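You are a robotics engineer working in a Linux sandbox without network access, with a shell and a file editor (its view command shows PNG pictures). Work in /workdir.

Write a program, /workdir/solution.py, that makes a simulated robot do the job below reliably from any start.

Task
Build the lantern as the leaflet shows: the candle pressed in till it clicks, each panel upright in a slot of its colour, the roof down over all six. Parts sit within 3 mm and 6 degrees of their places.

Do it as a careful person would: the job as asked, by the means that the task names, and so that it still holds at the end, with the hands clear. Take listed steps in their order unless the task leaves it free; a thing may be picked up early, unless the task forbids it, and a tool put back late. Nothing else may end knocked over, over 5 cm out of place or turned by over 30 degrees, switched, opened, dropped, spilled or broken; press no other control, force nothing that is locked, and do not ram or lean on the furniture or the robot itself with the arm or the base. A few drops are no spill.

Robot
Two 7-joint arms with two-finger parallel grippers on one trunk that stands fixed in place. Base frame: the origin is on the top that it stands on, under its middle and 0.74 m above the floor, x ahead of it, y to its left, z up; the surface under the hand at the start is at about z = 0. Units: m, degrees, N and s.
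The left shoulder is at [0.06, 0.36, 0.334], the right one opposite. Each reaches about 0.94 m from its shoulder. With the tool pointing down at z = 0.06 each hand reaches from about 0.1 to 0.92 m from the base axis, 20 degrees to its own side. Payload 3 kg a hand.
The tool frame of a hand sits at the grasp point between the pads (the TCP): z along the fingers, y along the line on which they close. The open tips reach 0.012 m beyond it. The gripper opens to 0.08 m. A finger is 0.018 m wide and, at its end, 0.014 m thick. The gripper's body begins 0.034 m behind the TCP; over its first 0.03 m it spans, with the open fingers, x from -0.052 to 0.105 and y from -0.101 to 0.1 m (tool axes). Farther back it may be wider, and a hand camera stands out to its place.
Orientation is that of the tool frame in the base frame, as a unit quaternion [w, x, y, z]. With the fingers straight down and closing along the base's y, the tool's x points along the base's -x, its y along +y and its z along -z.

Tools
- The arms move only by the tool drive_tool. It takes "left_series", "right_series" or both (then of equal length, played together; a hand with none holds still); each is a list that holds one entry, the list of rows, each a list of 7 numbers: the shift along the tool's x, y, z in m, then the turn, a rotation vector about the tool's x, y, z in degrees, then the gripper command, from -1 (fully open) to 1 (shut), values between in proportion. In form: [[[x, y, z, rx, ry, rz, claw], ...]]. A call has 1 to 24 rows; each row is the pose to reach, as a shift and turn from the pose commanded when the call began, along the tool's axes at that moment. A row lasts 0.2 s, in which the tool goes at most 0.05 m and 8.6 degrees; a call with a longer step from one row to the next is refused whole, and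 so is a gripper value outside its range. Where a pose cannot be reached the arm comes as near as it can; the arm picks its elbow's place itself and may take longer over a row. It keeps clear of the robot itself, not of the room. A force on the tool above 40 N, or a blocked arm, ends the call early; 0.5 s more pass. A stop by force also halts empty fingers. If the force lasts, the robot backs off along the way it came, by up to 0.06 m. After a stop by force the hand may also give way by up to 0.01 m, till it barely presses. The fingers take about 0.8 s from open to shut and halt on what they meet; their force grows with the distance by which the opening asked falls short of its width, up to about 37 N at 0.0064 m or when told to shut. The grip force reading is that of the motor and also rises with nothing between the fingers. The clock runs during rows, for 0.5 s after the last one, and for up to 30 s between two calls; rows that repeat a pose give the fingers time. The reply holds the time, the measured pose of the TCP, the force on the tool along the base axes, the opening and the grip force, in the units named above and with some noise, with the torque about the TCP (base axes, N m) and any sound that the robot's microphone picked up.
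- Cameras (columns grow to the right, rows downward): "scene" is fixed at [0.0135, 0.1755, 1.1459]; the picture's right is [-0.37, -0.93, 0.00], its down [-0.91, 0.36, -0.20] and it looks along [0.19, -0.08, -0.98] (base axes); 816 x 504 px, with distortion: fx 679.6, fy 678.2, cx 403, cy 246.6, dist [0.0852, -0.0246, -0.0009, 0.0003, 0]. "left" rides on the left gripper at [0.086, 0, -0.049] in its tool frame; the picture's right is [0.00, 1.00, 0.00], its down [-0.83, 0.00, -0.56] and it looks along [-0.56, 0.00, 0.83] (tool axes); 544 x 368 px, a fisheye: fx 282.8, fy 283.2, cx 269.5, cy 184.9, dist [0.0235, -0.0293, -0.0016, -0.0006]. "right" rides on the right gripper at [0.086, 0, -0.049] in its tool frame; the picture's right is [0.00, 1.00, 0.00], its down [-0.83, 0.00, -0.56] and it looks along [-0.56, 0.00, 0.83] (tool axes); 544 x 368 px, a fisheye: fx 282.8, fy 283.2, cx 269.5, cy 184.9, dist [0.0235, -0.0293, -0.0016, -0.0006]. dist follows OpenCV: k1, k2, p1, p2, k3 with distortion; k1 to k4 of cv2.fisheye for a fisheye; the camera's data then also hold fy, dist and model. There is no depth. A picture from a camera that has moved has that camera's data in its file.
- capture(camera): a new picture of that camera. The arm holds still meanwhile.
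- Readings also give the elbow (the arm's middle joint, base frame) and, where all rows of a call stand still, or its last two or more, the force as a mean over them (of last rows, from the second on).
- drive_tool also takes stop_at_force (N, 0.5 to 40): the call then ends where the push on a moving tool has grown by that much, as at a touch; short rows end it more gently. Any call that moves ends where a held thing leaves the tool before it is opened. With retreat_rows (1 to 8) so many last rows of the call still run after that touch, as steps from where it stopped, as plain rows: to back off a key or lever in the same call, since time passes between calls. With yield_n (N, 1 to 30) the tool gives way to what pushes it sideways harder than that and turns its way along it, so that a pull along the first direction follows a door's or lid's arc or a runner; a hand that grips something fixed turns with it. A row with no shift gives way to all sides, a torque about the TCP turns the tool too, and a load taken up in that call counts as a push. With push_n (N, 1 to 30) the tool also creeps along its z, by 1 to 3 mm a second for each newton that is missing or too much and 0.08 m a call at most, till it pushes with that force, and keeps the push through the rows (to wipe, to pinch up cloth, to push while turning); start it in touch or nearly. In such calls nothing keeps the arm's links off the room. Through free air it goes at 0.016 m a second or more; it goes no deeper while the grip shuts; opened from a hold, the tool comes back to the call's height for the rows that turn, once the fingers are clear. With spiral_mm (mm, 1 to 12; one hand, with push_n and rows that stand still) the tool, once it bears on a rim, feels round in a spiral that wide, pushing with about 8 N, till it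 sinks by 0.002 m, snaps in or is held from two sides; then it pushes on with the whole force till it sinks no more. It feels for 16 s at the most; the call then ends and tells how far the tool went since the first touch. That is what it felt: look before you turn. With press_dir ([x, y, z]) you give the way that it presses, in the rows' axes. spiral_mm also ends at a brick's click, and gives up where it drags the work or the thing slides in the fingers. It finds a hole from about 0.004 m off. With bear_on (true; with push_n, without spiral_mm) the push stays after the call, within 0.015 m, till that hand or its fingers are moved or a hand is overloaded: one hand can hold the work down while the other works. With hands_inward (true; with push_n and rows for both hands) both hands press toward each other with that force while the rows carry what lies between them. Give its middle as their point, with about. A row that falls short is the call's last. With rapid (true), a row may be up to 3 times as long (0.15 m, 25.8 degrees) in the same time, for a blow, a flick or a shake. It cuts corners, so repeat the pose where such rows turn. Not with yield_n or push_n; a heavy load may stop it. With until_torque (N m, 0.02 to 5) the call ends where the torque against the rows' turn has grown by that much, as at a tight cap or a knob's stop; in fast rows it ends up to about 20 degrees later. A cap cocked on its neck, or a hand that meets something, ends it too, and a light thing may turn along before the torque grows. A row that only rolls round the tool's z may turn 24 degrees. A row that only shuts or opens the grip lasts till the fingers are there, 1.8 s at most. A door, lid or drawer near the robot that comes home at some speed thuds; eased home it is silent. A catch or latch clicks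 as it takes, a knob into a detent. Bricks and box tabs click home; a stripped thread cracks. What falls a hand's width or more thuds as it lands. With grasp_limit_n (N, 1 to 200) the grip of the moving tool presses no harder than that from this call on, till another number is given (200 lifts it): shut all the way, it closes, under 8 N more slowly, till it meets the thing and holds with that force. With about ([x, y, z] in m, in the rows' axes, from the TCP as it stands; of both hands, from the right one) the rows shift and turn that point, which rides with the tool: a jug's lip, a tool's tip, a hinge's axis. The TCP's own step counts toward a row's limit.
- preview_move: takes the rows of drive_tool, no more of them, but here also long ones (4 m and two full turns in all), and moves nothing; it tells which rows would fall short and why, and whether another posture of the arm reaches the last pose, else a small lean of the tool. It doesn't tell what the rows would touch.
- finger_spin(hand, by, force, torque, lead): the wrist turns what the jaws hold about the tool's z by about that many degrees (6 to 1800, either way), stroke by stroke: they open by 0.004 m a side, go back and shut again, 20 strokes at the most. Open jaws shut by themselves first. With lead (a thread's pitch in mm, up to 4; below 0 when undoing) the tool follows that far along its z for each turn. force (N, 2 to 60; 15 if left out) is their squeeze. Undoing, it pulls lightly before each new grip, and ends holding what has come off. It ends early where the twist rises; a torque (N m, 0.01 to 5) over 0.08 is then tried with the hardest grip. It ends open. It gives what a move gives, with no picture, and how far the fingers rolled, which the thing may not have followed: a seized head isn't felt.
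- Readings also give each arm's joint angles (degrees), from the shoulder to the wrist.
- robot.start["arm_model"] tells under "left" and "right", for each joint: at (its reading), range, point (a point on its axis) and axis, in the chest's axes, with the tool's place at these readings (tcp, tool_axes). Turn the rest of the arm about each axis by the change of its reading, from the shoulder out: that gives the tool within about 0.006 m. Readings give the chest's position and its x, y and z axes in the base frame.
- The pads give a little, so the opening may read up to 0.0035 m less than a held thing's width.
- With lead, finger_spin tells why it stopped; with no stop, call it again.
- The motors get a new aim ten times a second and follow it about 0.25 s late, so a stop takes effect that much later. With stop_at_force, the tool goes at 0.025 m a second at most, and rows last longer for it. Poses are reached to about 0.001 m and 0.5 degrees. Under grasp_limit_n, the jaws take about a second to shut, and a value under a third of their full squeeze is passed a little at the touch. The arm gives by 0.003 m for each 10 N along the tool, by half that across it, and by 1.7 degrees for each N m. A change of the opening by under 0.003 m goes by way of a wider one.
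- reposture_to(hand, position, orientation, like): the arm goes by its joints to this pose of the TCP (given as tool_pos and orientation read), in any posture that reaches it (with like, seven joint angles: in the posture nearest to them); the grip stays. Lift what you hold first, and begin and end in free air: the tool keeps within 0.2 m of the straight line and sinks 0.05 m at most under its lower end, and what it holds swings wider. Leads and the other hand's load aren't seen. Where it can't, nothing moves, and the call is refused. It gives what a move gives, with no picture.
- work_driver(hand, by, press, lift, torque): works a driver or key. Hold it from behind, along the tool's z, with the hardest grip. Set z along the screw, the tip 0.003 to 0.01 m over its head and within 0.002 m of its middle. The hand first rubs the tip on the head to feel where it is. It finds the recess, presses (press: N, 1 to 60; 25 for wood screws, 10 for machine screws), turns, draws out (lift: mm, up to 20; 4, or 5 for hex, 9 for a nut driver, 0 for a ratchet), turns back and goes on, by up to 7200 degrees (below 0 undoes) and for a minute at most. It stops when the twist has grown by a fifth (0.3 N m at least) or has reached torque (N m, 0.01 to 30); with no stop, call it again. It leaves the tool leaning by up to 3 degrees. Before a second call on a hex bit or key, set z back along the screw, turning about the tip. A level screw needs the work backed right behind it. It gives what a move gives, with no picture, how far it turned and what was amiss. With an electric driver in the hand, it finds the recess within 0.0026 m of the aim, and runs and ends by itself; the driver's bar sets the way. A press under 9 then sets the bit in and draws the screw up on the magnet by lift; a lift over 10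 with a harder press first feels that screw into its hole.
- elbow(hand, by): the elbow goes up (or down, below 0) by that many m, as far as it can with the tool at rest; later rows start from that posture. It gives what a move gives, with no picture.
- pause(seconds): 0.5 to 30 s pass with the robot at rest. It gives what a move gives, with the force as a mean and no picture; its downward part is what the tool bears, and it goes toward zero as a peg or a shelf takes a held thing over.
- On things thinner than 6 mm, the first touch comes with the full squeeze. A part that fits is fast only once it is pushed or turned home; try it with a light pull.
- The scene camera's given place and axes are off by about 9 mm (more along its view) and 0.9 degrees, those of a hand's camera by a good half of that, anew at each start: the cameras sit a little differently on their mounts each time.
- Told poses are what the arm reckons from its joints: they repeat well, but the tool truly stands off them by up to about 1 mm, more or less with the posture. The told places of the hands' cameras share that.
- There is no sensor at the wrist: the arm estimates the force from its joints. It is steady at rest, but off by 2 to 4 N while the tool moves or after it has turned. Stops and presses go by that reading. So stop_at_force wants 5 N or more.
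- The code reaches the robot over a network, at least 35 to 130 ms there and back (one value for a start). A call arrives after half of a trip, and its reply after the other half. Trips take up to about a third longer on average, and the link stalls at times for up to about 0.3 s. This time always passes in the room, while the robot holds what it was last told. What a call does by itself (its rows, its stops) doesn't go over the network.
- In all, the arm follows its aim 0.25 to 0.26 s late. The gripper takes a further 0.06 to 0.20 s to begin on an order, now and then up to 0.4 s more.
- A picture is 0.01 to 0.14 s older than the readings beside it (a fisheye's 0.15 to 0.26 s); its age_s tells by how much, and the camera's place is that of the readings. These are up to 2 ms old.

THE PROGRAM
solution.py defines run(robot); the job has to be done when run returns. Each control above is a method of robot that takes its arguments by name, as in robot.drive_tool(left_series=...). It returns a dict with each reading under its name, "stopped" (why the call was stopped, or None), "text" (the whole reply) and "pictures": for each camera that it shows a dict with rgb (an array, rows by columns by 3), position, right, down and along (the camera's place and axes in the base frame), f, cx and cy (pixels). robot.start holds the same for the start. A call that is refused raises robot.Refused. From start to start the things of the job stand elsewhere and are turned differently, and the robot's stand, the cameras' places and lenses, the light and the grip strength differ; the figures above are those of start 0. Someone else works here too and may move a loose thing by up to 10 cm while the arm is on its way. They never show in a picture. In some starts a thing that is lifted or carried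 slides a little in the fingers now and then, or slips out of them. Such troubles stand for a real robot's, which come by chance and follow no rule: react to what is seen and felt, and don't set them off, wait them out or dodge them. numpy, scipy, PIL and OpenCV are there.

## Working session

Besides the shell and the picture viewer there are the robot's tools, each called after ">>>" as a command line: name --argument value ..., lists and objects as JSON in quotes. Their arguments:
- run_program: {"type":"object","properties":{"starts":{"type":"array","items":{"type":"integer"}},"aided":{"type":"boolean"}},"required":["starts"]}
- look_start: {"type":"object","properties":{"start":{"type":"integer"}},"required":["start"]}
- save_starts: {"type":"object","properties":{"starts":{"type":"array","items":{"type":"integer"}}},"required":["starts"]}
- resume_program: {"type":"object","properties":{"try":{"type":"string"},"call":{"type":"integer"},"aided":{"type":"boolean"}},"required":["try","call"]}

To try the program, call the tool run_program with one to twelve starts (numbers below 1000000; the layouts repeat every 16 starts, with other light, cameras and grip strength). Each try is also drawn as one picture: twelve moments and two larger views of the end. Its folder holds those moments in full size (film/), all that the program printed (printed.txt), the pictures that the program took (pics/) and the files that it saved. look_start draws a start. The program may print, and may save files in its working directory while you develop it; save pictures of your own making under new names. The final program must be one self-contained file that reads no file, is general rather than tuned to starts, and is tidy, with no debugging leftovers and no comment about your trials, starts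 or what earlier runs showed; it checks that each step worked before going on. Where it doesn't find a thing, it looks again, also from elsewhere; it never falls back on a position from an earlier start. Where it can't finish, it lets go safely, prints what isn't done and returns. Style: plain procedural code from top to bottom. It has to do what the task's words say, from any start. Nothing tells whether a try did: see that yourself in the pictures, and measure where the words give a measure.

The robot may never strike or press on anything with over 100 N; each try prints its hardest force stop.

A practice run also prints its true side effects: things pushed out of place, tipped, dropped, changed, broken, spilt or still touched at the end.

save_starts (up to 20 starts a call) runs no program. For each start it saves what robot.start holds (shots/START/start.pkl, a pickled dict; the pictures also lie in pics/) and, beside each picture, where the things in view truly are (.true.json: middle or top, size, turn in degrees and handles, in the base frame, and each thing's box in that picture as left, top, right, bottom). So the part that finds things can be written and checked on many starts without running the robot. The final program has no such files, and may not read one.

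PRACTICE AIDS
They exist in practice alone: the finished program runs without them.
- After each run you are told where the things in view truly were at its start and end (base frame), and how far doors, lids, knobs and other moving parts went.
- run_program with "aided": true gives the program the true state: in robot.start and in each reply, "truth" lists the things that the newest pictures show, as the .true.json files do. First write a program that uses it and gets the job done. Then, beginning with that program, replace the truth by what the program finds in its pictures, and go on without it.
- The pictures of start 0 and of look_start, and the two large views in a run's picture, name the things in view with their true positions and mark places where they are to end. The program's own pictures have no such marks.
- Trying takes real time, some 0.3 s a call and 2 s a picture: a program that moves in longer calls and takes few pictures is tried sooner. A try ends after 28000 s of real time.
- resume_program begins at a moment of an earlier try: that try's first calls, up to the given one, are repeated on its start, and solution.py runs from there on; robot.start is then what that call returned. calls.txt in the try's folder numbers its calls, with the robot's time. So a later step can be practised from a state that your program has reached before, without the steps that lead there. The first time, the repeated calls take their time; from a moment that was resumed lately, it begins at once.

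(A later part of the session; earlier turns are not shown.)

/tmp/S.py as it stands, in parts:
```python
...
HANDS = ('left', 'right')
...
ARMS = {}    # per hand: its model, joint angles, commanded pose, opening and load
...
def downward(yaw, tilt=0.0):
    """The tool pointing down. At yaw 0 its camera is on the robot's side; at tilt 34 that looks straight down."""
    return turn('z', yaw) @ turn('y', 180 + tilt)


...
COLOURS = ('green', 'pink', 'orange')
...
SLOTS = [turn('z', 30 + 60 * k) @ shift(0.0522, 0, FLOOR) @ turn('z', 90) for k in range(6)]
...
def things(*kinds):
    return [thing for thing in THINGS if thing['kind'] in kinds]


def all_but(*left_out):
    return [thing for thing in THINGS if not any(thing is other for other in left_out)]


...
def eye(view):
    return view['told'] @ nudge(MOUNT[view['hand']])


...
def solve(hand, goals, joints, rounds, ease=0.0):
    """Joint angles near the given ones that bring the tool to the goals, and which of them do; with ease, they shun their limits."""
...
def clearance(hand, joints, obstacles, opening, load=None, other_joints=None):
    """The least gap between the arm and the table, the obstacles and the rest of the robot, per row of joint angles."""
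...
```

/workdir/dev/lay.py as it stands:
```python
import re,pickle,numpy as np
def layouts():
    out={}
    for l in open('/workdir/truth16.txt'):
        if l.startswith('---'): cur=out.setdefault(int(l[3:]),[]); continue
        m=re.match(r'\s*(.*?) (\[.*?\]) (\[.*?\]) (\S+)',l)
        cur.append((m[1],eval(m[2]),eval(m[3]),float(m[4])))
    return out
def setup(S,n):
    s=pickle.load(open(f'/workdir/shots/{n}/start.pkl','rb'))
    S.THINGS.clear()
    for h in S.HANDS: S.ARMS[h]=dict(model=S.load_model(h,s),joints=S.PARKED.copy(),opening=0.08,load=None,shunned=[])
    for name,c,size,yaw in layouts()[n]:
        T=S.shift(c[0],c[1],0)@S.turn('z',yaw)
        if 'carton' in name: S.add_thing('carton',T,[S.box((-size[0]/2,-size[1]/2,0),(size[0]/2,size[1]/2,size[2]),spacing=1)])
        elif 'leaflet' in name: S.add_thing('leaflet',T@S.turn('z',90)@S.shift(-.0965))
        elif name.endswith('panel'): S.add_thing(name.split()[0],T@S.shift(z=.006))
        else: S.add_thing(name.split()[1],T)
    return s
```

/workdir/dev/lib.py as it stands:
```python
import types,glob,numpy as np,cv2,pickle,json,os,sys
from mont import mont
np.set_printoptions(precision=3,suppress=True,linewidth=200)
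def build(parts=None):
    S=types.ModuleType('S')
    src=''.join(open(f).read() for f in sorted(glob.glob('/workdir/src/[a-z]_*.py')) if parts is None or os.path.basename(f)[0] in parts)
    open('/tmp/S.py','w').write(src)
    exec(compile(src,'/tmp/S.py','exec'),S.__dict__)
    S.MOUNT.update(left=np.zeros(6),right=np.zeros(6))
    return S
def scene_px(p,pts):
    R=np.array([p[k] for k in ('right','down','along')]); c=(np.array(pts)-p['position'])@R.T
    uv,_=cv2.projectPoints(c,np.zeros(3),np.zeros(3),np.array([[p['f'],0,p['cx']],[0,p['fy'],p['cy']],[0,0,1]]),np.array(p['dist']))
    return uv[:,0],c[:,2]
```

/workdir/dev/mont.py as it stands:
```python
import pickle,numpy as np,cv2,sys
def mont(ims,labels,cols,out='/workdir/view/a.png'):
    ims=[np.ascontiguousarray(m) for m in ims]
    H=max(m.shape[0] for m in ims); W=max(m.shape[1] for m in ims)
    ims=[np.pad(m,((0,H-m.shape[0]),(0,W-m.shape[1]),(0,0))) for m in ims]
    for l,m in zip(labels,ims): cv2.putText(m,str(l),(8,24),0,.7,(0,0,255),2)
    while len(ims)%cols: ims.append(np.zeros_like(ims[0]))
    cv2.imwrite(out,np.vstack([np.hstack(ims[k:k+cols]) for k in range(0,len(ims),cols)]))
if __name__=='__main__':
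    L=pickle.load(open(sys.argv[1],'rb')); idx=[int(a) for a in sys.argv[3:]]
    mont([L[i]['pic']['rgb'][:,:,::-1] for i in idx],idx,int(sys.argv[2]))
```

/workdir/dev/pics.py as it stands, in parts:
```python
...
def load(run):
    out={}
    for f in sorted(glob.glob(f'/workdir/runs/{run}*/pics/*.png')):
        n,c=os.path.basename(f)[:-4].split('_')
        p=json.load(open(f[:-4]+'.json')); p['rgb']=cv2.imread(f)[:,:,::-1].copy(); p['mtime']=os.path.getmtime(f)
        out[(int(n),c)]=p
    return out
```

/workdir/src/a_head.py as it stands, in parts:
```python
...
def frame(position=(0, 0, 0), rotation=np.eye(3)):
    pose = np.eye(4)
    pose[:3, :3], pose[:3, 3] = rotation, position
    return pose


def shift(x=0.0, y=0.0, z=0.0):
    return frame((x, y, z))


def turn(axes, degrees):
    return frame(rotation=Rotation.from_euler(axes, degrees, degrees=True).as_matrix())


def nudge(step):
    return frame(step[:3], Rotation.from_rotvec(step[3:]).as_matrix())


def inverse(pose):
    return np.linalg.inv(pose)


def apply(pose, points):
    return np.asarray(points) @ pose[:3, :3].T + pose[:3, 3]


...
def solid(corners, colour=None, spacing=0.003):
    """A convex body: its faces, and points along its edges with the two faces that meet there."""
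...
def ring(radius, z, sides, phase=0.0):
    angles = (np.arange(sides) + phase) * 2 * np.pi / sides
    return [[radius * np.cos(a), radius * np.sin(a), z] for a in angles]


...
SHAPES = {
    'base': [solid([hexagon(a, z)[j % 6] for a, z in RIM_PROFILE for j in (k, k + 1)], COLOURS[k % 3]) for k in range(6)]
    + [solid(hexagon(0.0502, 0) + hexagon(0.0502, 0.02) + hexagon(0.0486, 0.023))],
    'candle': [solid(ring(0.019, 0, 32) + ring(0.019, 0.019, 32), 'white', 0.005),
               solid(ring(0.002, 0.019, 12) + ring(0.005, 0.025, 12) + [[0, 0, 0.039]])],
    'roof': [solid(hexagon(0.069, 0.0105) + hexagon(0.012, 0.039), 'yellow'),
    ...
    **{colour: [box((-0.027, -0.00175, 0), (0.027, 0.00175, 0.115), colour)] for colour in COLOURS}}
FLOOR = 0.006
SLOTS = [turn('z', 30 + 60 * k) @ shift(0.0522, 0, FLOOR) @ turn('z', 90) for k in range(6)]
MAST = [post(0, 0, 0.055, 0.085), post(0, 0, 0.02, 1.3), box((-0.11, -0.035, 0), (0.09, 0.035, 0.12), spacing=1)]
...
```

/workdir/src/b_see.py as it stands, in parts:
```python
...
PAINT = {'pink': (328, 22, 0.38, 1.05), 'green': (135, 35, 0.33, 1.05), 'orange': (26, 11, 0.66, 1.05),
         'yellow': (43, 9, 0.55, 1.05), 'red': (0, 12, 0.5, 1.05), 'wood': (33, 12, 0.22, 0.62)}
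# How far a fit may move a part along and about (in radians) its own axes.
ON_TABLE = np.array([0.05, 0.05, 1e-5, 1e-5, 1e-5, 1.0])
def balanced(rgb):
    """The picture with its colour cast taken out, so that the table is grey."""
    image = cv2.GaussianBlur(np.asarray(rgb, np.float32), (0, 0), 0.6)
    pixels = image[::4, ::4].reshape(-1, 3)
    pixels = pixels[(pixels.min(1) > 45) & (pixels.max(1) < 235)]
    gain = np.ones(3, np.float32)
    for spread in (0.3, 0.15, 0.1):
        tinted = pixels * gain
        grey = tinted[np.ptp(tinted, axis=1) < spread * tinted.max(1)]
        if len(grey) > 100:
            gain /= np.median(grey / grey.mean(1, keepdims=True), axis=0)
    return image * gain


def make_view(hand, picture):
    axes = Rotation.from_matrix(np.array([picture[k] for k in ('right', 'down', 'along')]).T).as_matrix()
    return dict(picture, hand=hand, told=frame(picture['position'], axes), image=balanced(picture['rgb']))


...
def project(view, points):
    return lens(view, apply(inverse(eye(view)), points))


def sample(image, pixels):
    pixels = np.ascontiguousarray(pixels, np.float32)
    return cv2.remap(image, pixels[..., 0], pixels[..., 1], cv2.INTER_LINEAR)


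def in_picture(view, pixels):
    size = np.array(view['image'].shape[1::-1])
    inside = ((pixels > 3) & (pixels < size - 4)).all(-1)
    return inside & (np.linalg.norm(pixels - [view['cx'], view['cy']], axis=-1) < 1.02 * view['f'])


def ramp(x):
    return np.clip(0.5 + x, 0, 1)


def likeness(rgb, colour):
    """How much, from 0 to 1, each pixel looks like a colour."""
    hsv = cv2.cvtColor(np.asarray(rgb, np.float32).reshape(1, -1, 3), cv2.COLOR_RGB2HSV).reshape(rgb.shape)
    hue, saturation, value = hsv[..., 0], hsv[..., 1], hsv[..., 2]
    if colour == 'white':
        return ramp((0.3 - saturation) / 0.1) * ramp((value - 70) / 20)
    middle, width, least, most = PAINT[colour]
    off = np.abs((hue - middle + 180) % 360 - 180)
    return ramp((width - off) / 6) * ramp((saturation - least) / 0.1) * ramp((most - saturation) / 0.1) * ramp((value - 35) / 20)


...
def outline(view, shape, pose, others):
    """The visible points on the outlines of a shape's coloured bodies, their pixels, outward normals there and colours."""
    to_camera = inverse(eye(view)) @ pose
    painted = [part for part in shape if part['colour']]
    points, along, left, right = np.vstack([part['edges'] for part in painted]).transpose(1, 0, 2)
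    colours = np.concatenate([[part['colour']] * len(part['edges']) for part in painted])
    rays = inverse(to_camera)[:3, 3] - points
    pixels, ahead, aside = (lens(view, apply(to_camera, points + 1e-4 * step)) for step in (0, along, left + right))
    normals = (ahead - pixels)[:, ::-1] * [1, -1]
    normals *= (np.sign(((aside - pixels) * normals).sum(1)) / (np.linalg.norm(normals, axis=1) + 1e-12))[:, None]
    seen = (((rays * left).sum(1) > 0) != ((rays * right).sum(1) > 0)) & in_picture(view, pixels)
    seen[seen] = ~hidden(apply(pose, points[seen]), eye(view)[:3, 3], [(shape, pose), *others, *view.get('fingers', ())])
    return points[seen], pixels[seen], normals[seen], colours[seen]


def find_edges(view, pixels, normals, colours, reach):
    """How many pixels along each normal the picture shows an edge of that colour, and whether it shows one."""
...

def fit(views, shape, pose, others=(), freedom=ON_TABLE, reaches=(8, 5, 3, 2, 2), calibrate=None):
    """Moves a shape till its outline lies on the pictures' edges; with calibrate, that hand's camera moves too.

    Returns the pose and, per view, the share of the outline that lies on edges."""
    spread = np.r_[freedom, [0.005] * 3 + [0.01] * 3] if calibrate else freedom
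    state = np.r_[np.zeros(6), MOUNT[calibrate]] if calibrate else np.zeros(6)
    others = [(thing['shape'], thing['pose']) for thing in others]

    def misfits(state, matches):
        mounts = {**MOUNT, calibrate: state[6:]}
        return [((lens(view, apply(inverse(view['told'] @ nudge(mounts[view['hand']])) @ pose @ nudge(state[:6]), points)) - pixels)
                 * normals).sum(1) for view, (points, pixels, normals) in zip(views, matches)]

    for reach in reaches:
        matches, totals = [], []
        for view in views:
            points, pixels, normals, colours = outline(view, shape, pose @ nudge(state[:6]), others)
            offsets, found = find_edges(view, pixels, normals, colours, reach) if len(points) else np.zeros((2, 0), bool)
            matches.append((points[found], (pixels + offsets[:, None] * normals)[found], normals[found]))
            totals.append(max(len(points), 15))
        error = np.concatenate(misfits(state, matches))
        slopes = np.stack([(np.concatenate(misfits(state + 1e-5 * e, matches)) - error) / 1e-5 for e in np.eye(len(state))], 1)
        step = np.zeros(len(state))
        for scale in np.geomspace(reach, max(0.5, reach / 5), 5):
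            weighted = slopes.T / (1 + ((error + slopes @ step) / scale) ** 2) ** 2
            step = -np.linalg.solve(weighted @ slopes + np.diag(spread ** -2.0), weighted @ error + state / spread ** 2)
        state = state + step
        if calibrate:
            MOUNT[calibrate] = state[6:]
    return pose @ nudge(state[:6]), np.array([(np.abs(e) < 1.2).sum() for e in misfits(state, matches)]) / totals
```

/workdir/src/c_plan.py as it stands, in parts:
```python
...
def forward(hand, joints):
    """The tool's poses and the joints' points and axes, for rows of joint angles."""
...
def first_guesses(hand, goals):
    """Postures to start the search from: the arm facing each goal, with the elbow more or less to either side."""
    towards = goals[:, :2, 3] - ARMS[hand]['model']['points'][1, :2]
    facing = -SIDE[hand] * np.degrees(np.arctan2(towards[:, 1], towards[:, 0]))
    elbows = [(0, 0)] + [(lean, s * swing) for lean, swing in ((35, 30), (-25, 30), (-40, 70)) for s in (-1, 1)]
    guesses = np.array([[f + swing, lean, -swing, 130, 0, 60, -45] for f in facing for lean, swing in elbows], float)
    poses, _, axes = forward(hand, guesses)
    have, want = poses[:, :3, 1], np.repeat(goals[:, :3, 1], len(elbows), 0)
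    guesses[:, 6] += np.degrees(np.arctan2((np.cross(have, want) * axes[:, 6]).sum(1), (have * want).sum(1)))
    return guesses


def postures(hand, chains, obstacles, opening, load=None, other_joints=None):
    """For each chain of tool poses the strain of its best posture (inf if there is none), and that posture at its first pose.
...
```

```bash
cd /workdir/src && python - <<'EOF'
s=open('c_plan.py').read()
a=s.index('    elbows = [(0, 0)]'); b=s.index('    poses, _, axes = forward(hand, guesses)')
s=s[:a]+'''    elbows = [[-0.8 * s, 15 + 0.8 * abs(s), s, 125, -s, 60, -45] for s in (0, -25, 25, -50, 50, -75, 75)]
    elbows += [[-s, -30, s, 150, 0.6 * s, 50, -45] for s in (-35, 35, -70, 70)]
    guesses = (np.array(elbows) + facing[:, None, None] * np.eye(7)[0]).reshape(-1, 7)
'''+s[b:]
open('c_plan.py','w').write(s)
EOF
cd /workdir/dev && cat > f1.py <<'EOF'
import os,time,types,sys
from lib import *; S=build('abc')
from lay import *
np.set_printoptions(precision=2,suppress=True,linewidth=200)
sh=S.shift
S.PARKED=np.array(eval(sys.argv[1]),float)
for n in range(16):
    s=setup(S,n); t0=time.time()
    if n==0: print(S.forward('left',S.PARKED)[0][0][:3].round(2))
    B=S.things('base')[0]
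    tilts=(0,12,24,-12,-24)
    G=[sh(z=.107)@S.downward(y,t) for t in tilts for y in (0,180)]
    place={h:[S.postures(h,[[sh(z=d)@B['pose']@sl@g for d in (.14,.07,0)] for g in G],S.all_but(B)+[dict(hull=S.things('green')[0]['hull'],pose=B['pose']@o) for o in S.SLOTS if o is not sl],.015)[0].reshape(-1,2).min(1) for sl in S.SLOTS] for h in S.HANDS}
    for t in S.things(*S.COLOURS):
        pick={h:S.postures(h,[[sh(z=d)@t['pose']@g for d in (.14,.07,0)] for g in G],S.all_but(t),.03)[0].reshape(-1,2).min(1) for h in S.HANDS}
        o=[]; worst=0
        for k in range(6):
            if S.COLOURS[k%3]==t['kind']:
                c=np.array([pick[h]+place[h][k]+np.abs(tilts)/20 for h in S.HANDS]); i,j=np.unravel_index(c.argmin(),c.shape); worst=max(worst,c.min())
                o.append(f'slot{k} {S.HANDS[i][0]} t{tilts[j]:3d} {pick[S.HANDS[i]][j]:.1f}+{place[S.HANDS[i]][k][j]:.1f}')
        if worst>4: print(n,t['kind'][:4],t['pose'][:2,3],' | '.join(o))
print(time.time()-t0)
EOF
(timeout 280 python f1.py "[0,-25,-75,120,0,65,-45]" > /tmp/o1 &  timeout 280 python f1.py "[-20,-25,-55,120,0,65,-45]" > /tmp/o2; wait); cat /tmp/o1 /tmp/o2
```

```text
[[-0.81 -0.43  0.4   0.19]
 [-0.5   0.86 -0.08  0.87]
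 [-0.31 -0.27 -0.91  0.38]]
1 oran [0.14 0.17] slot2 r t  0 1.7+4.3 | slot5 r t  0 1.7+0.0
4 pink [0.23 0.22] slot1 r t  0 1.8+0.0 | slot4 r t 24 0.5+2.9
5 gree [0.14 0.14] slot0 r t 12 2.1+2.1 | slot3 r t 12 2.1+1.8
5 oran [0.17 0.22] slot2 l t  0 inf+0.0 | slot5 l t  0 inf+0.0
6 oran [0.22 0.2 ] slot2 r t  0 0.0+0.0 | slot5 r t 12 0.1+3.4
7 oran [0.21 0.19] slot2 l t 24 6.6+0.8 | slot5 r t 12 0.3+1.3
8 oran [0.22 0.21] slot2 r t  0 0.0+5.4 | slot5 l t  0 inf+inf
8 oran [0.37 0.08] slot2 l t  0 0.0+0.0 | slot5 l t  0 0.0+inf
9 gree [0.17 0.11] slot0 l t-12 6.2+2.8 | slot3 l t 24 1.0+0.9
9 gree [0.35 0.26] slot0 l t  0 3.8+4.3 | slot3 l t 12 1.6+0.3
9 oran [0.17 0.2 ] slot2 r t 24 1.9+6.3 | slot5 r t 24 1.9+3.5
9 pink [0.18 0.03] slot1 l t  0 0.6+inf | slot4 l t 12 0.0+0.3
9 pink [0.38 0.18] slot1 l t  0 0.2+inf | slot4 l t  0 0.2+0.3
10 gree [0.27 0.28] slot0 r t 24 1.7+1.9 | slot3 r t  0 0.3+0.2
10 oran [0.25 0.37] slot2 r t 12 2.0+0.4 | slot5 r t 24 1.6+2.7
12 oran [0.15 0.14] slot2 r t 24 2.3+0.8 | slot5 r t 24 2.3+0.8
14 oran [0.21 0.24] slot2 r t 24 1.2+0.9 | slot5 r t 24 1.2+3.2
1.623112678527832
[[-0.8  -0.46  0.38  0.18]
 [-0.48  0.88  0.06  0.86]
 [-0.36 -0.13 -0.92  0.45]]
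0 gree [0.25 0.29] slot0 l t  0 inf+0.0 | slot3 l t  0 inf+0.0
0 oran [0.25 0.37] slot2 l t  0 inf+0.0 | slot5 l t  0 inf+0.0
1 oran [0.14 0.17] slot2 r t  0 1.8+4.3 | slot5 r t  0 1.8+0.0
4 pink [0.23 0.22] slot1 l t  0 inf+1.1 | slot4 l t  0 inf+3.6
5 gree [0.14 0.14] slot0 r t 12 1.8+2.1 | slot3 r t 12 1.8+1.8
5 oran [0.17 0.22] slot2 l t  0 inf+0.0 | slot5 l t  0 inf+0.0
6 oran [0.22 0.2 ] slot2 r t  0 0.0+0.0 | slot5 r t  0 0.0+4.7
7 oran [0.21 0.19] slot2 l t 24 6.6+0.8 | slot5 r t 12 0.5+1.3
8 gree [0.23 0.12] slot0 l t  0 5.0+0.3 | slot3 l t 24 0.6+1.2
8 gree [0.35 0.26] slot0 l t  0 4.0+0.3 | slot3 r t 24 0.0+2.1
8 oran [0.22 0.21] slot2 r t  0 0.0+5.4 | slot5 l t  0 inf+inf
8 oran [0.37 0.08] slot2 l t  0 0.0+0.0 | slot5 l t  0 0.0+inf
9 gree [0.17 0.11] slot0 l t-12 6.2+2.8 | slot3 l t 24 1.0+1.0
9 gree [0.35 0.26] slot0 l t  0 3.8+3.3 | slot3 l t 12 1.6+0.3
9 oran [0.17 0.2 ] slot2 l t  0 inf+0.3 | slot5 l t 24 7.4+1.4
9 pink [0.18 0.03] slot1 l t  0 0.6+inf | slot4 l t 12 0.0+0.3
9 pink [0.38 0.18] slot1 l t  0 0.2+inf | slot4 l t  0 0.2+0.3
10 gree [0.27 0.28] slot0 r t 24 1.7+1.9 | slot3 r t  0 0.3+0.2
10 oran [0.25 0.37] slot2 l t  0 inf+0.0 | slot5 l t  0 inf+0.0
12 oran [0.15 0.14] slot2 r t 24 2.3+0.8 | slot5 r t 24 2.3+0.8
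14 oran [0.21 0.24] slot2 r t 24 2.7+0.9 | slot5 r t 24 2.7+3.2
1.6226859092712402
```

```bash
cd /workdir/dev && cat > f3.py <<'EOF'
from lib import *; from lay import *
S=build('abc'); sh=S.shift
rng=np.random.default_rng(0)
parks={'0':np.array([0.,-25,-75,120,0,65,-45]),'+25':np.array([25.,-25,-100,120,0,65,-45]),'+45':np.array([45.,-25,-120,120,0,65,-45]),'-15':np.array([-15.,-25,-60,120,0,65,-45])}
def explore(n,T,obst,label,dz):
    for h in S.HANDS:
        low,high=S.ARMS[h]['model']['range'].T; out=[]
        for tilt in (0,12,24,-12,-24):
            G=np.repeat([T@sh(z=.107)@S.downward(y,tilt) for y in (0,180)],120,0)
            q,ok=S.solve(h,G,rng.uniform(low,high,(240,7)),60,ease=8); q2,ok2=S.solve(h,sh(z=dz)@G,q,15); ok&=ok2; q,q2=q[ok],q2[ok]
            if not len(q): continue
            best=(-9,)
            for name,pk in parks.items():
                gap=np.minimum(*[S.clearance(h,x,obst,0.02,None,pk) for x in (q,q2)]); room=np.minimum(*[np.minimum(x-low,high-x) for x in (q,q2)])
                sc=np.minimum((room/[2,1.5,2,1,2,1.5,2]).min(1),gap*500); k=sc.argmax(); best=max(best,(round(float(sc[k]),1),tilt,name,q[k].round(0).astype(int).tolist(),round(float(gap[k]),3)))
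            out.append(best)
        print(n,label,dz,h,[(o[1],o[0]) for o in out if o[0]>0],max(out) if out else None)
for n,xy in ((5,(.17,.22)),(7,(.21,.19)),(9,(.17,.2)),(4,(.23,.22))):
    setup(S,n); t=min(S.things(*S.COLOURS),key=lambda t:np.linalg.norm(t['pose'][:2,3]-xy))
    for dz in (.04,.14): explore(n,t['pose'],S.all_but(t),xy,dz)
for n,k in ((8,5),(8,2),(9,1),(9,0),(9,2)):
    setup(S,n); B=S.things('base')[0]; T=B['pose']@S.SLOTS[k]
    for dz in (.04,.14): explore(n,T,S.all_but(B)+[dict(hull=S.things('green')[0]['hull'],pose=B['pose']@o) for o in S.SLOTS if o is not S.SLOTS[k]],(k,T[:2,3].round(2).tolist()),dz)
EOF
timeout 550 python f3.py
```

```text
5 (0.17, 0.22) 0.04 left [(0, 1.7), (12, 2.9), (-12, 2.9)] (2.9, 12, '0', [39, -6, -18, 171, -144, -18, -125], 0.013)
5 (0.17, 0.22) 0.04 right [(0, 6.2), (12, 10.5), (24, 6.6), (-12, 2.7)] (10.5, 12, '+45', [43, 28, 34, 125, -42, 24, -139], 0.021)
5 (0.17, 0.22) 0.14 left [] None
5 (0.17, 0.22) 0.14 right [(0, 2.2), (12, 5.3), (24, 6.6), (-12, 2.7)] (6.6, 24, '+45', [36, 31, 38, 126, -78, 18, -109], 0.013)
7 (0.21, 0.19) 0.04 left [(0, 1.7), (12, 4.1), (24, 6.7), (-12, 3.3), (-24, 6.2)] (6.7, 24, '0', [-65, 31, 101, 165, 146, -14, -36], 0.017)
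7 (0.21, 0.19) 0.04 right [(0, 13.3), (12, 18.9), (24, 19.9), (-12, 18.9), (-24, 19.9)] (19.9, 24, '0', [27, 54, 58, 99, -41, 81, 25], 0.04)
7 (0.21, 0.19) 0.14 left [(24, 4.6)] (4.6, 24, '0', [-1, -85, 97, 169, 72, 82, -91], 0.012)
7 (0.21, 0.19) 0.14 right [(0, 13.3), (12, 18.9), (24, 19.9), (-12, 18.9), (-24, 19.9)] (19.9, 24, '+45', [47, 39, 32, 100, -20, 72, 12], 0.04)
9 (0.17, 0.2) 0.04 left [(0, 1.7), (12, 2.8), (24, 2.8), (-12, 2.8)] (2.8, 24, '0', [5, -85, 94, 171, 70, 91, -73], 0.013)
9 (0.17, 0.2) 0.04 right [(0, 13.5), (12, 16.0), (24, 6.6), (-12, 12.8), (-24, 0.2)] (16.0, 12, '+45', [44, 33, 37, 112, -27, 56, 6], 0.032)
9 (0.17, 0.2) 0.14 left [(24, 2.8)] (2.8, 24, '0', [5, -85, 94, 171, 70, 91, -73], 0.011)
9 (0.17, 0.2) 0.14 right [(0, 13.5), (12, 11.6), (24, 6.6), (-12, 11.6)] (13.5, 0, '+45', [13, 56, 70, 118, -65, 59, -154], 0.027)
4 (0.23, 0.22) 0.04 left [(0, 1.7), (12, 2.2), (24, 2.0), (-12, 2.7)] (2.7, -12, '0', [25, 2, -10, 161, -146, -22, 49], 0.005)
4 (0.23, 0.22) 0.04 right [(0, 13.2), (12, 18.8), (24, 23.8), (-12, 18.8), (-24, 21.2)] (23.8, 24, '0', [48, 28, 19, 125, -61, 9, -123], 0.048)
4 (0.23, 0.22) 0.14 left [] None
4 (0.23, 0.22) 0.14 right [(0, 13.2), (12, 18.8), (24, 23.8), (-12, 18.8), (-24, 21.2)] (23.8, 24, '+45', [50, 28, 18, 125, -60, 9, -124], 0.048)
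8 (5, [0.15, -0.2]) 0.04 left [(0, 2.7), (12, 4.0), (24, 5.7), (-12, 4.0), (-24, 5.7)] (5.7, 24, '0', [-144, -29, -134, 128, -78, 35, -76], 0.011)
8 (5, [0.15, -0.2]) 0.04 right [(0, 1.7), (12, 2.4), (24, 1.7), (-12, 1.7), (-24, 1.8)] (2.4, 12, '0', [42, -1, -8, 166, -148, -22, -138], 0.012)
8 (5, [0.15, -0.2]) 0.14 left [(12, 0.9), (24, 0.6), (-12, 0.9), (-24, 0.6)] (0.9, 12, '+45', [-136, -31, -144, 117, -14, 48, 50], 0.002)
8 (5, [0.15, -0.2]) 0.14 right [] None
8 (2, [0.21, -0.11]) 0.04 left [(0, 10.2), (12, 8.4), (24, 6.6), (-12, 8.4), (-24, 6.7)] (10.2, 0, '0', [44, 16, 27, 137, -15, 29, 45], 0.02)
8 (2, [0.21, -0.11]) 0.04 right [(0, 4.0), (12, 4.3), (24, 6.6), (-12, 3.9), (-24, 5.6)] (6.6, 24, '0', [134, -31, -76, 166, -70, 59, -21], 0.013)
8 (2, [0.21, -0.11]) 0.14 left [(0, 10.2), (12, 8.4), (24, 6.6), (-12, 8.4), (-24, 6.7)] (10.2, 0, '0', [-9, 79, 85, 131, -85, 79, -97], 0.02)
8 (2, [0.21, -0.11]) 0.14 right [(0, 4.3), (12, 4.5), (24, 6.6), (-12, 4.8), (-24, 5.9)] (6.6, 24, '0', [-48, 27, 107, 166, -68, 55, -23], 0.013)
9 (1, [0.15, -0.22]) 0.04 left [] (-1.9, 24, '0', [-137, -38, -144, 107, -3, 56, 55], -0.004)
9 (1, [0.15, -0.22]) 0.04 right [] (-0.9, 0, '0', [113, -9, -48, 168, 159, -20, 108], -0.002)
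9 (1, [0.15, -0.22]) 0.14 left [] (-1.9, 24, '+45', [84, 32, -9, 106, 27, 61, 35], -0.004)
9 (1, [0.15, -0.22]) 0.14 right [] None
9 (0, [0.12, -0.18]) 0.04 left [(0, 10.2), (12, 8.4), (24, 6.6), (-12, 8.4), (-24, 6.7)] (10.2, 0, '+45', [10, 67, 78, 123, -75, 68, 45], 0.02)
9 (0, [0.12, -0.18]) 0.04 right [(0, 1.7), (12, 2.0), (24, 1.0), (-12, 1.3), (-24, 0.2)] (2.0, 12, '0', [69, -10, -21, 172, -152, -11, -76], 0.017)
9 (0, [0.12, -0.18]) 0.14 left [(0, 10.2), (12, 8.4), (24, 6.6), (-12, 8.4), (-24, 6.7)] (10.2, 0, '+45', [15, 52, 70, 124, -64, 55, 41], 0.02)
9 (0, [0.12, -0.18]) 0.14 right [(24, 1.3), (-24, 1.0)] (1.3, 24, '0', [-161, 85, -86, 171, 71, 93, -69], 0.003)
9 (2, [0.21, -0.21]) 0.04 left [(0, 10.2), (12, 8.4), (24, 6.6), (-12, 8.4), (-24, 6.7)] (10.2, 0, '0', [32, 36, 44, 116, -37, 43, -43], 0.02)
9 (2, [0.21, -0.21]) 0.04 right [(0, 1.7), (12, 3.7), (24, 3.8), (-12, 3.6), (-24, 3.6)] (3.8, 24, '0', [-21, -63, 86, 169, 63, 82, -41], 0.008)
9 (2, [0.21, -0.21]) 0.14 left [(0, 10.2), (12, 8.4), (24, 6.6), (-12, 8.4), (-24, 6.7)] (10.2, 0, '0', [51, 29, 25, 117, -19, 38, -54], 0.02)
9 (2, [0.21, -0.21]) 0.14 right [(24, 4.4), (-24, 3.6)] (4.4, 24, '0', [-19, -52, 82, 170, 57, 73, -36], 0.013)
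```

```bash
cd /workdir/dev && python mont.py ../runs/005_start0/log.pkl 3 0 1 2 3 4 5 && python - <<'EOF'
import pickle,numpy as np
L=pickle.load(open('/workdir/runs/005_start0/log.pkl','rb'))
for i in range(7): print(i,L[i]['cam'],L[i]['tag'],L[i]['pic']['position'],L[i]['pic']['along'],L[i]['pic']['right'])
print(L[0]['reply']['text']); print(L[0]['reply']['truth'])
EOF
```

```text
0 right survey [ 0.3766 -0.3492  0.4485] [ 0.0013  0.0041 -1.    ] [-0.0033  1.      0.0041]
1 right survey [ 0.2861 -0.1993  0.4486] [ 0.004   0.0023 -1.    ] [-0.004   1.      0.0022]
2 right pole [ 0.3786 -0.2837  0.3768] [-0.407   0.7021 -0.5844] [-0.8646 -0.5026 -0.0017]
3 right pole [ 0.3786 -0.2836  0.2821] [-0.4824  0.8333 -0.2699] [-0.8657 -0.5005  0.0023]
4 left survey [0.3355 0.2995 0.4489] [ 7.5e-03  4.0e-04 -1.0e+00] [-2.7e-03  1.0e+00  4.0e-04]
5 left survey [0.285  0.1499 0.4488] [ 0.0047  0.0016 -1.    ] [4.0e-04 1.0e+00 1.6e-03]
6 left pole [0.4098 0.1963 0.3942] [-0.6042 -0.3472 -0.7172] [ 0.4991 -0.8665 -0.0012]
taken
[{'name': 'lantern base', 'centre': [0.354, 0.045, 0.012], 'size': [0.152, 0.132, 0.023], 'yaw': -178.0, 'tilt': 0, 'foot_top_z': [0.0, 0.023]}, {'name': 'pink panel', 'centre': [0.252, 0.201, 0.064], 'size': [0.054, 0.004, 0.115], 'yaw': -88.0, 'tilt': 0, 'foot_top_z': [0.006, 0.121]}, {'name': 'orange panel', 'centre': [0.247, 0.373, 0.064], 'size': [0.054, 0.004, 0.115], 'yaw': -88.0, 'tilt': 0, 'foot_top_z': [0.006, 0.121]}, {'name': 'green panel', 'centre': [0.374, 0.426, 0.064], 'size': [0.054, 0.004, 0.115], 'yaw': -89.0, 'tilt': 0, 'foot_top_z': [0.006, 0.121]}, {'name': 'pink panel', 'centre': [0.376, 0.34, 0.064], 'size': [0.054, 0.004, 0.115], 'yaw': -89.0, 'tilt': 0, 'foot_top_z': [0.006, 0.121]}, {'name': 'orange panel', 'centre': [0.378, 0.254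, 0.064], 'size': [0.054, 0.004, 0.115], 'yaw': -89.0, 'tilt': 0, 'foot_top_z': [0.006, 0.121]}, {'name': 'green panel', 'centre': [0.25, 0.287, 0.064], 'size': [0.054, 0.004, 0.115], 'yaw': -88.0, 'tilt': 0, 'foot_top_z': [0.006, 0.121]}, {'name': 'lantern roof', 'centre': [0.337, -0.39, 0.034], 'size': [0.159, 0.138, 0.068], 'yaw': 140.0, 'tilt': 0, 'foot_top_z': [0.0, 0.068]}, {'name': 'battery candle', 'centre': [0.157, -0.108, 0.02], 'size': [0.038, 0.038, 0.039], 'yaw': -159.0, 'tilt': 0, 'foot_top_z': [0.0, 0.039]}, {'name': 'candle carton', 'centre': [0.64, 0.485, 0.035], 'size': [0.16, 0.12, 0.07], 'yaw': -84.0, 'tilt': 0, 'foot_top_z': [0.0, 0.07]}, {'name': 'lantern kit carton', 'centre': [0.63, -0.445, 0.075], 'size': [0.24, 0.16, 0.15], 'yaw': -94.0, 'tilt': 0, 'foot_top_z': [0.0, 0.15]}, {'name': 'panel holder', 'centre': [0.376, 0.34, 0.012], 'size': [0.25, 0.056, 0.023], 'yaw': -89.0, 'tilt': 0, 'foot_top_z': [0.0, 0.023]}]
```

View /workdir/view/a.png

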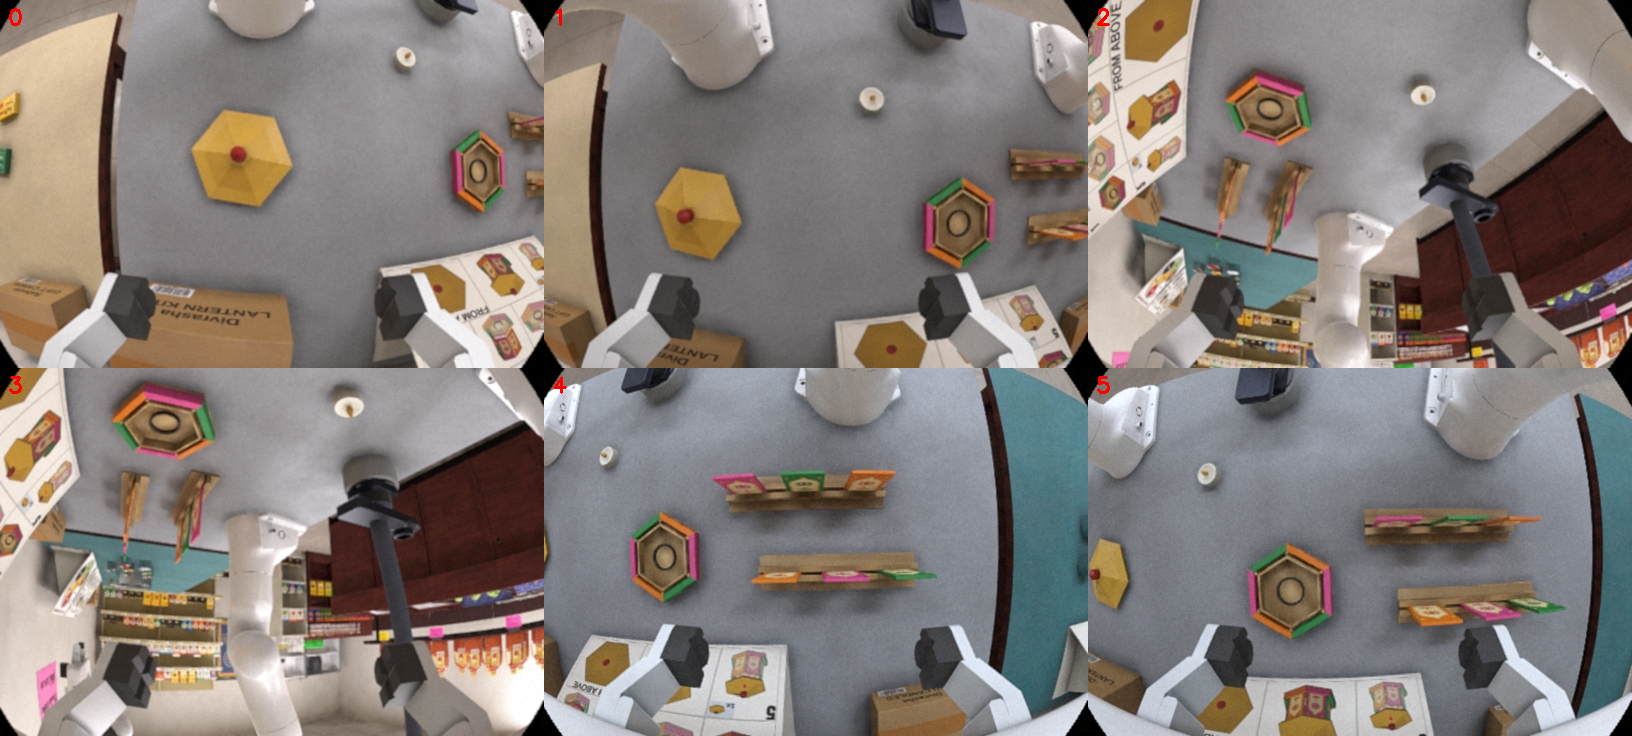

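```bash
cd /workdir/src && python - <<'EOF'
s=open('b_see.py').read()
s=s.replace('''    """The picture with its colour cast taken out, so that the table is grey."""''','''    """The picture with its colour cast and exposure taken out, so that the table is a middle grey."""''')
s=s.replace('''            gain /= np.median(grey / grey.mean(1, keepdims=True), axis=0)
    return image * gain


def make_view(hand, picture):
    axes = Rotation.from_matrix(np.array([picture[k] for k in ('right', 'down', 'along')]).T).as_matrix()
    return dict(picture, hand=hand, told=frame(picture['position'], axes), image=balanced(picture['rgb']))
''','''            gain *= 128 / np.percentile(grey.mean(1), 40) / np.median(grey / grey.mean(1, keepdims=True), axis=0)
            pixels = pixels[np.ptp(tinted, axis=1) < 0.5 * tinted.max(1)]
    return image * gain


def make_view(hand, picture, tool, opening):
    axes = Rotation.from_matrix(np.array([picture[k] for k in ('right', 'down', 'along')]).T).as_matrix()
    fingers = [(FINGER, tool @ turn('z', side) @ shift(y=opening / 2)) for side in (0, 180)]
    return dict(picture, hand=hand, told=frame(picture['position'], axes), image=balanced(picture['rgb']), fingers=fingers)
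''')
s=s.replace("*view.get('fingers', ())","*view['fingers']")
s=s.replace('''    middle, width, least, most = PAINT[colour]
''','''    if colour == 'bright':
        return ramp((0.3 - saturation) / 0.1) * ramp((value - 165) / 30)
    middle, width, least, most = PAINT[colour]
''')
s=s.replace('''def fit(views, shape, pose, others=(), freedom=ON_TABLE, reaches=(8, 5, 3, 2, 2), calibrate=None):
    """Moves a shape till its outline lies on the pictures' edges; with calibrate, that hand's camera moves too.

    Returns the pose and, per view, the share of the outline that lies on edges."""
''','''def fit(views, shape, pose, others=(), freedom=ON_TABLE, pivot=None, reaches=(8, 5, 3, 2, 2), calibrate=None):
    """Moves a shape till its outline lies on the pictures' edges; with calibrate, that hand's camera moves too.

    It moves along the pivot's axes, else its own. Returns its pose and, per view, the share of the outline that met an edge."""
    pivot = pose if pivot is None else pivot
    moved = lambda state: pivot @ nudge(state[:6]) @ inverse(pivot) @ pose
''')
s=s.replace("@ pose @ nudge(state[:6]), points)","@ moved(state), points)").replace("outline(view, shape, pose @ nudge(state[:6]), others)","outline(view, shape, moved(state), others)").replace("    return pose @ nudge(state[:6]), np.array","    return moved(state), np.array")
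s=s.replace("# How far a fit may move a part along and about (in radians) its own axes.","# How far a fit may move a part along three axes, and about them in radians.")
s+='''
# ---------------------------------------------------------------- searching the table

CELL = 0.002
TABLE = (0.0, 0.72, -0.74, 0.64)


def marks(points, colour, weight):
    return [(*point, colour, weight / len(points)) for point in points]


def grid(xs, ys, zs):
    return [[x, y, z] for x in xs for y in ys for z in zs]


# Points of each part that show a colour, or with a weight below 0 must not show it; then the turns to try.
MARKS = {
    'base': (sum((marks(apply(turn('z', 30 + 60 * k), grid([0.06], (-0.022, 0, 0.022), [0.023])), COLOURS[k % 3], 1 / 6) for k in range(6)), []),
             range(0, 180, 6)),
    'roof': (marks(ring(0.035, 0.028, 6) + ring(0.07, 0.014, 6), 'yellow', 0.75) + marks([[0, 0, 0.058]], 'red', 0.25)
             + marks(ring(0.079, 0.014, 6, 0.5), 'yellow', -0.6), range(0, 60, 6)),
    'candle': (marks(ring(0.013, 0.019, 8), 'bright', 0.75) + marks([[0, 0, 0.028]], 'yellow', 0.25)
               + marks(ring(0.036, 0.008, 10), 'bright', -1), [0]),
    'holder': (marks(grid(np.linspace(-0.115, 0.115, 8), (-0.02, 0.02), [0.008]), 'wood', 1)
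               + marks(grid(np.linspace(-0.11, 0.11, 5), (-0.045, 0.045), [0.008]) + grid((-0.14, 0.14), (-0.015, 0.015), [0.008]), 'wood', -1),
               range(0, 180, 3)),
    'leaflet': (marks([[0.506 * z, y, z] for z in (0.008, 0.058, 0.114) for y in np.linspace(-0.204, 0.204, 9)], 'bright', 1)
                + marks(grid([-0.014], np.linspace(-0.2, 0.2, 9), [0.008]) + grid([0.005], (-0.225, 0.225), [0.008]) * 3, 'bright', -1),
                range(-30, 31, 2)),
    **{colour: (marks(grid((-0.02, -0.007, 0.007, 0.02), [0], [0.114]) + grid((-0.024, 0.024), [0], (0.04, 0.058, 0.08, 0.1)), colour, 1)
                + marks(grid((-0.038, 0.038), [0], (0.08, 0.114)) + grid((-0.015, 0.015), [0], [0.135]), colour, -0.6), range(0, 180, 9))
       for colour in COLOURS}}


def from_above(views, colour, z, area):
    """A map of the area at one height: how much each cell has the colour, as a mean over the views that show it."""
    x, y = np.meshgrid(np.arange(*area[:2], CELL), np.arange(*area[2:], CELL), indexing='ij')
    total, count = np.zeros((2, *x.shape), np.float32)
    for view in views:
        if (z, area) not in view:
            pixels = project(view, np.stack([x, y, np.full_like(x, z)], -1))
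            view[z, area] = pixels.astype(np.float32), in_picture(view, pixels) & ~on_fingers(view, pixels)
        pixels, shown = view[z, area]
        total += shown * cv2.dilate(sample(likeness(view['image'], colour), pixels), np.ones((3, 3), np.uint8))
        count += shown
    return total / np.maximum(count, 1)


def on_fingers(view, pixels):
    mask = np.zeros(view['image'].shape[:2], np.uint8)
    for shape, pose in view['fingers']:
        for part in shape:
            cv2.fillConvexPoly(mask, cv2.convexHull(project(view, apply(pose, part['corners'])).astype(np.int32)), 1)
    return sample(mask, pixels) > 0


def search(views, kind, area, count):
    """The poses in the area at which the views show most of a part's marks, best first, each with its score."""
    points, yaws = MARKS[kind]
    border = round(0.26 / CELL)
    maps = {key: np.pad(from_above(views, *key, area), border) for key in {(colour, z) for _, _, z, colour, _ in points}}
    rows, columns = np.array(next(iter(maps.values())).shape) - 2 * border
    scores = np.zeros((len(yaws), rows, columns), np.float32)
    for score, yaw in zip(scores, yaws):
        cells = np.round(apply(turn('z', yaw), [point[:3] for point in points]) / CELL).astype(int) + border
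        for (i, j, _), (_, _, z, colour, weight) in zip(cells, points):
            score += weight * maps[colour, z][i:i + rows, j:j + columns]
        score[:] = cv2.GaussianBlur(score, (0, 0), 1)
    found = []
    for _ in range(count):
        k, i, j = np.unravel_index(scores.argmax(), scores.shape)
        found.append((shift(area[0] + i * CELL, area[2] + j * CELL) @ turn('z', yaws[k]), scores[k, i, j]))
        scores[:, max(i - 20, 0):i + 21, max(j - 20, 0):j + 21] = -1
    return found

'''
open('b_see.py','w').write(s)
s=open('a_head.py').read()
s=s.replace("FLOOR = 0.006\n","""FINGER = [solid([[s * x, y, z] for s in (-1, 1) for x, y, z in
                 ((0.01, 0, 0.013), (0.01, 0.015, 0.013), (0.012, 0, -0.012), (0.012, 0.018, -0.008))], spacing=1),
          solid([[s * 0.013, y, z] for s in (-1, 1) for y, z in ((0.003, -0.01), (0.019, -0.004), (0.035, -0.04), (0.003, -0.04))], spacing=1)]
FLOOR = 0.006
""")
open('a_head.py','w').write(s)
EOF
cd /workdir/dev && cat >> lib.py <<'EOF'
def view_of(S,hand,pic,opening=0.08,tool=None):
    from scipy.spatial.transform import Rotation as R
    pic={k:(np.array(v) if isinstance(v,list) else v) for k,v in pic.items()}
    if tool is None:
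        cam=S.frame(pic['position'],R.from_matrix(np.array([pic[k] for k in ('right','down','along')]).T).as_matrix())
        C=S.frame([.086,0,-.049],R.from_matrix(np.array([[0,1,0],[-.827,0,-.562],[-.562,0,.827]]).T).as_matrix())
        tool=cam@np.linalg.inv(C)
    v=S.make_view(hand,pic,tool,opening); v['tool']=tool
    return v
def draw(S,view,items,zoom=2,crop=None,others=(),fingers=True):
    im=np.clip(view['image'][:,:,::-1],0,255).astype(np.uint8)
    im=cv2.resize(im,None,fx=zoom,fy=zoom,interpolation=cv2.INTER_CUBIC); allp=[]
    for shape,T in items:
        pts,uv,n,col=S.outline(view,shape,T,[(t['shape'],t['pose']) for t in others])
        if not len(uv): continue
        allp.append(uv); sh,found=S.find_edges(view,uv,n,col,2)
        for p,s,f in zip(uv,sh,found):
            q=((p+0.5)*zoom-0.5)*16
            cv2.circle(im,(int(q[0]),int(q[1])),18,(255,255,0) if f and abs(s)<1.2 else (0,0,255),-1,cv2.LINE_AA,4)
    if fingers:
        for shape,T in view['fingers']:
            for part in shape: cv2.polylines(im,[cv2.convexHull((S.project(view,S.apply(T,part['corners']))*zoom).astype(np.int32))],True,(0,255,255),1)
    if crop and allp:
        uv=np.vstack(allp); x0,y0=(np.maximum(uv.min(0)-15,0)*zoom).astype(int); x1,y1=((uv.max(0)+15)*zoom).astype(int)
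        im=im[y0:y1,x0:x1]; z=min(crop/im.shape[0],crop/im.shape[1]); im=cv2.resize(im,None,fx=z,fy=z)
    return im
def yaw(T): return round(float(np.degrees(np.arctan2(T[1,0],T[0,0]))),1)
EOF
cat > s1.py <<'EOF'
from lib import *; import time
S=build('ab')
L=pickle.load(open('../runs/005_start0/log.pkl','rb'))
V=[view_of(S,L[i]['cam'],L[i]['pic']) for i in (0,1,4,5)]
items=[]
for kind in S.MARKS:
    t=time.time(); f=S.search(V,kind,S.TABLE,3)
    print(kind,[(T[:2,3].round(3).tolist(),yaw(T),round(float(s),2)) for T,s in f],round(time.time()-t,1))
    for T,s in f[:2 if kind in S.COLOURS+('holder',) else 1]: items.append((S.SHAPES[kind],T))
mont([draw(S,v,items,1.5) for v in V],range(4),2)
EOF
python s1.py
```

```text
base [([0.348, 0.048], 0.0, 0.98), ([0.462, 0.094], 174.0, 0.19), ([0.242, 0.098], 6.0, 0.18)] 0.4
roof [([0.332, -0.388], 18.0, 0.93), ([0.548, -0.068], 30.0, 0.5), ([0.57, -0.132], 54.0, 0.37)] 0.3
candle [([0.15, -0.108], 0.0, 0.74), ([0.608, -0.138], 0.0, 0.52), ([0.524, -0.144], 0.0, 0.46)] 0.2
holder [([0.242, 0.292], 90.0, 0.89), ([0.368, 0.338], 93.0, 0.87), ([0.244, 0.25], 90.0, 0.69)] 0.2
leaflet [([0.502, 0.046], 4.0, 0.7), ([0.5, 0.088], 0.0, 0.58), ([0.0, -0.292], -2.0, 0.56)] 0.2
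green [([0.37, 0.432], 90.0, 0.63), ([0.24, 0.286], 90.0, 0.46), ([0.364, 0.39], 72.0, 0.37)] 0.4
pink [([0.372, 0.342], 90.0, 0.65), ([0.242, 0.202], 90.0, 0.43), ([0.384, 0.3], 135.0, 0.31)] 0.1
orange [([0.374, 0.256], 99.0, 0.68), ([0.24, 0.37], 90.0, 0.67), ([0.36, 0.214], 45.0, 0.34)] 0.1
```

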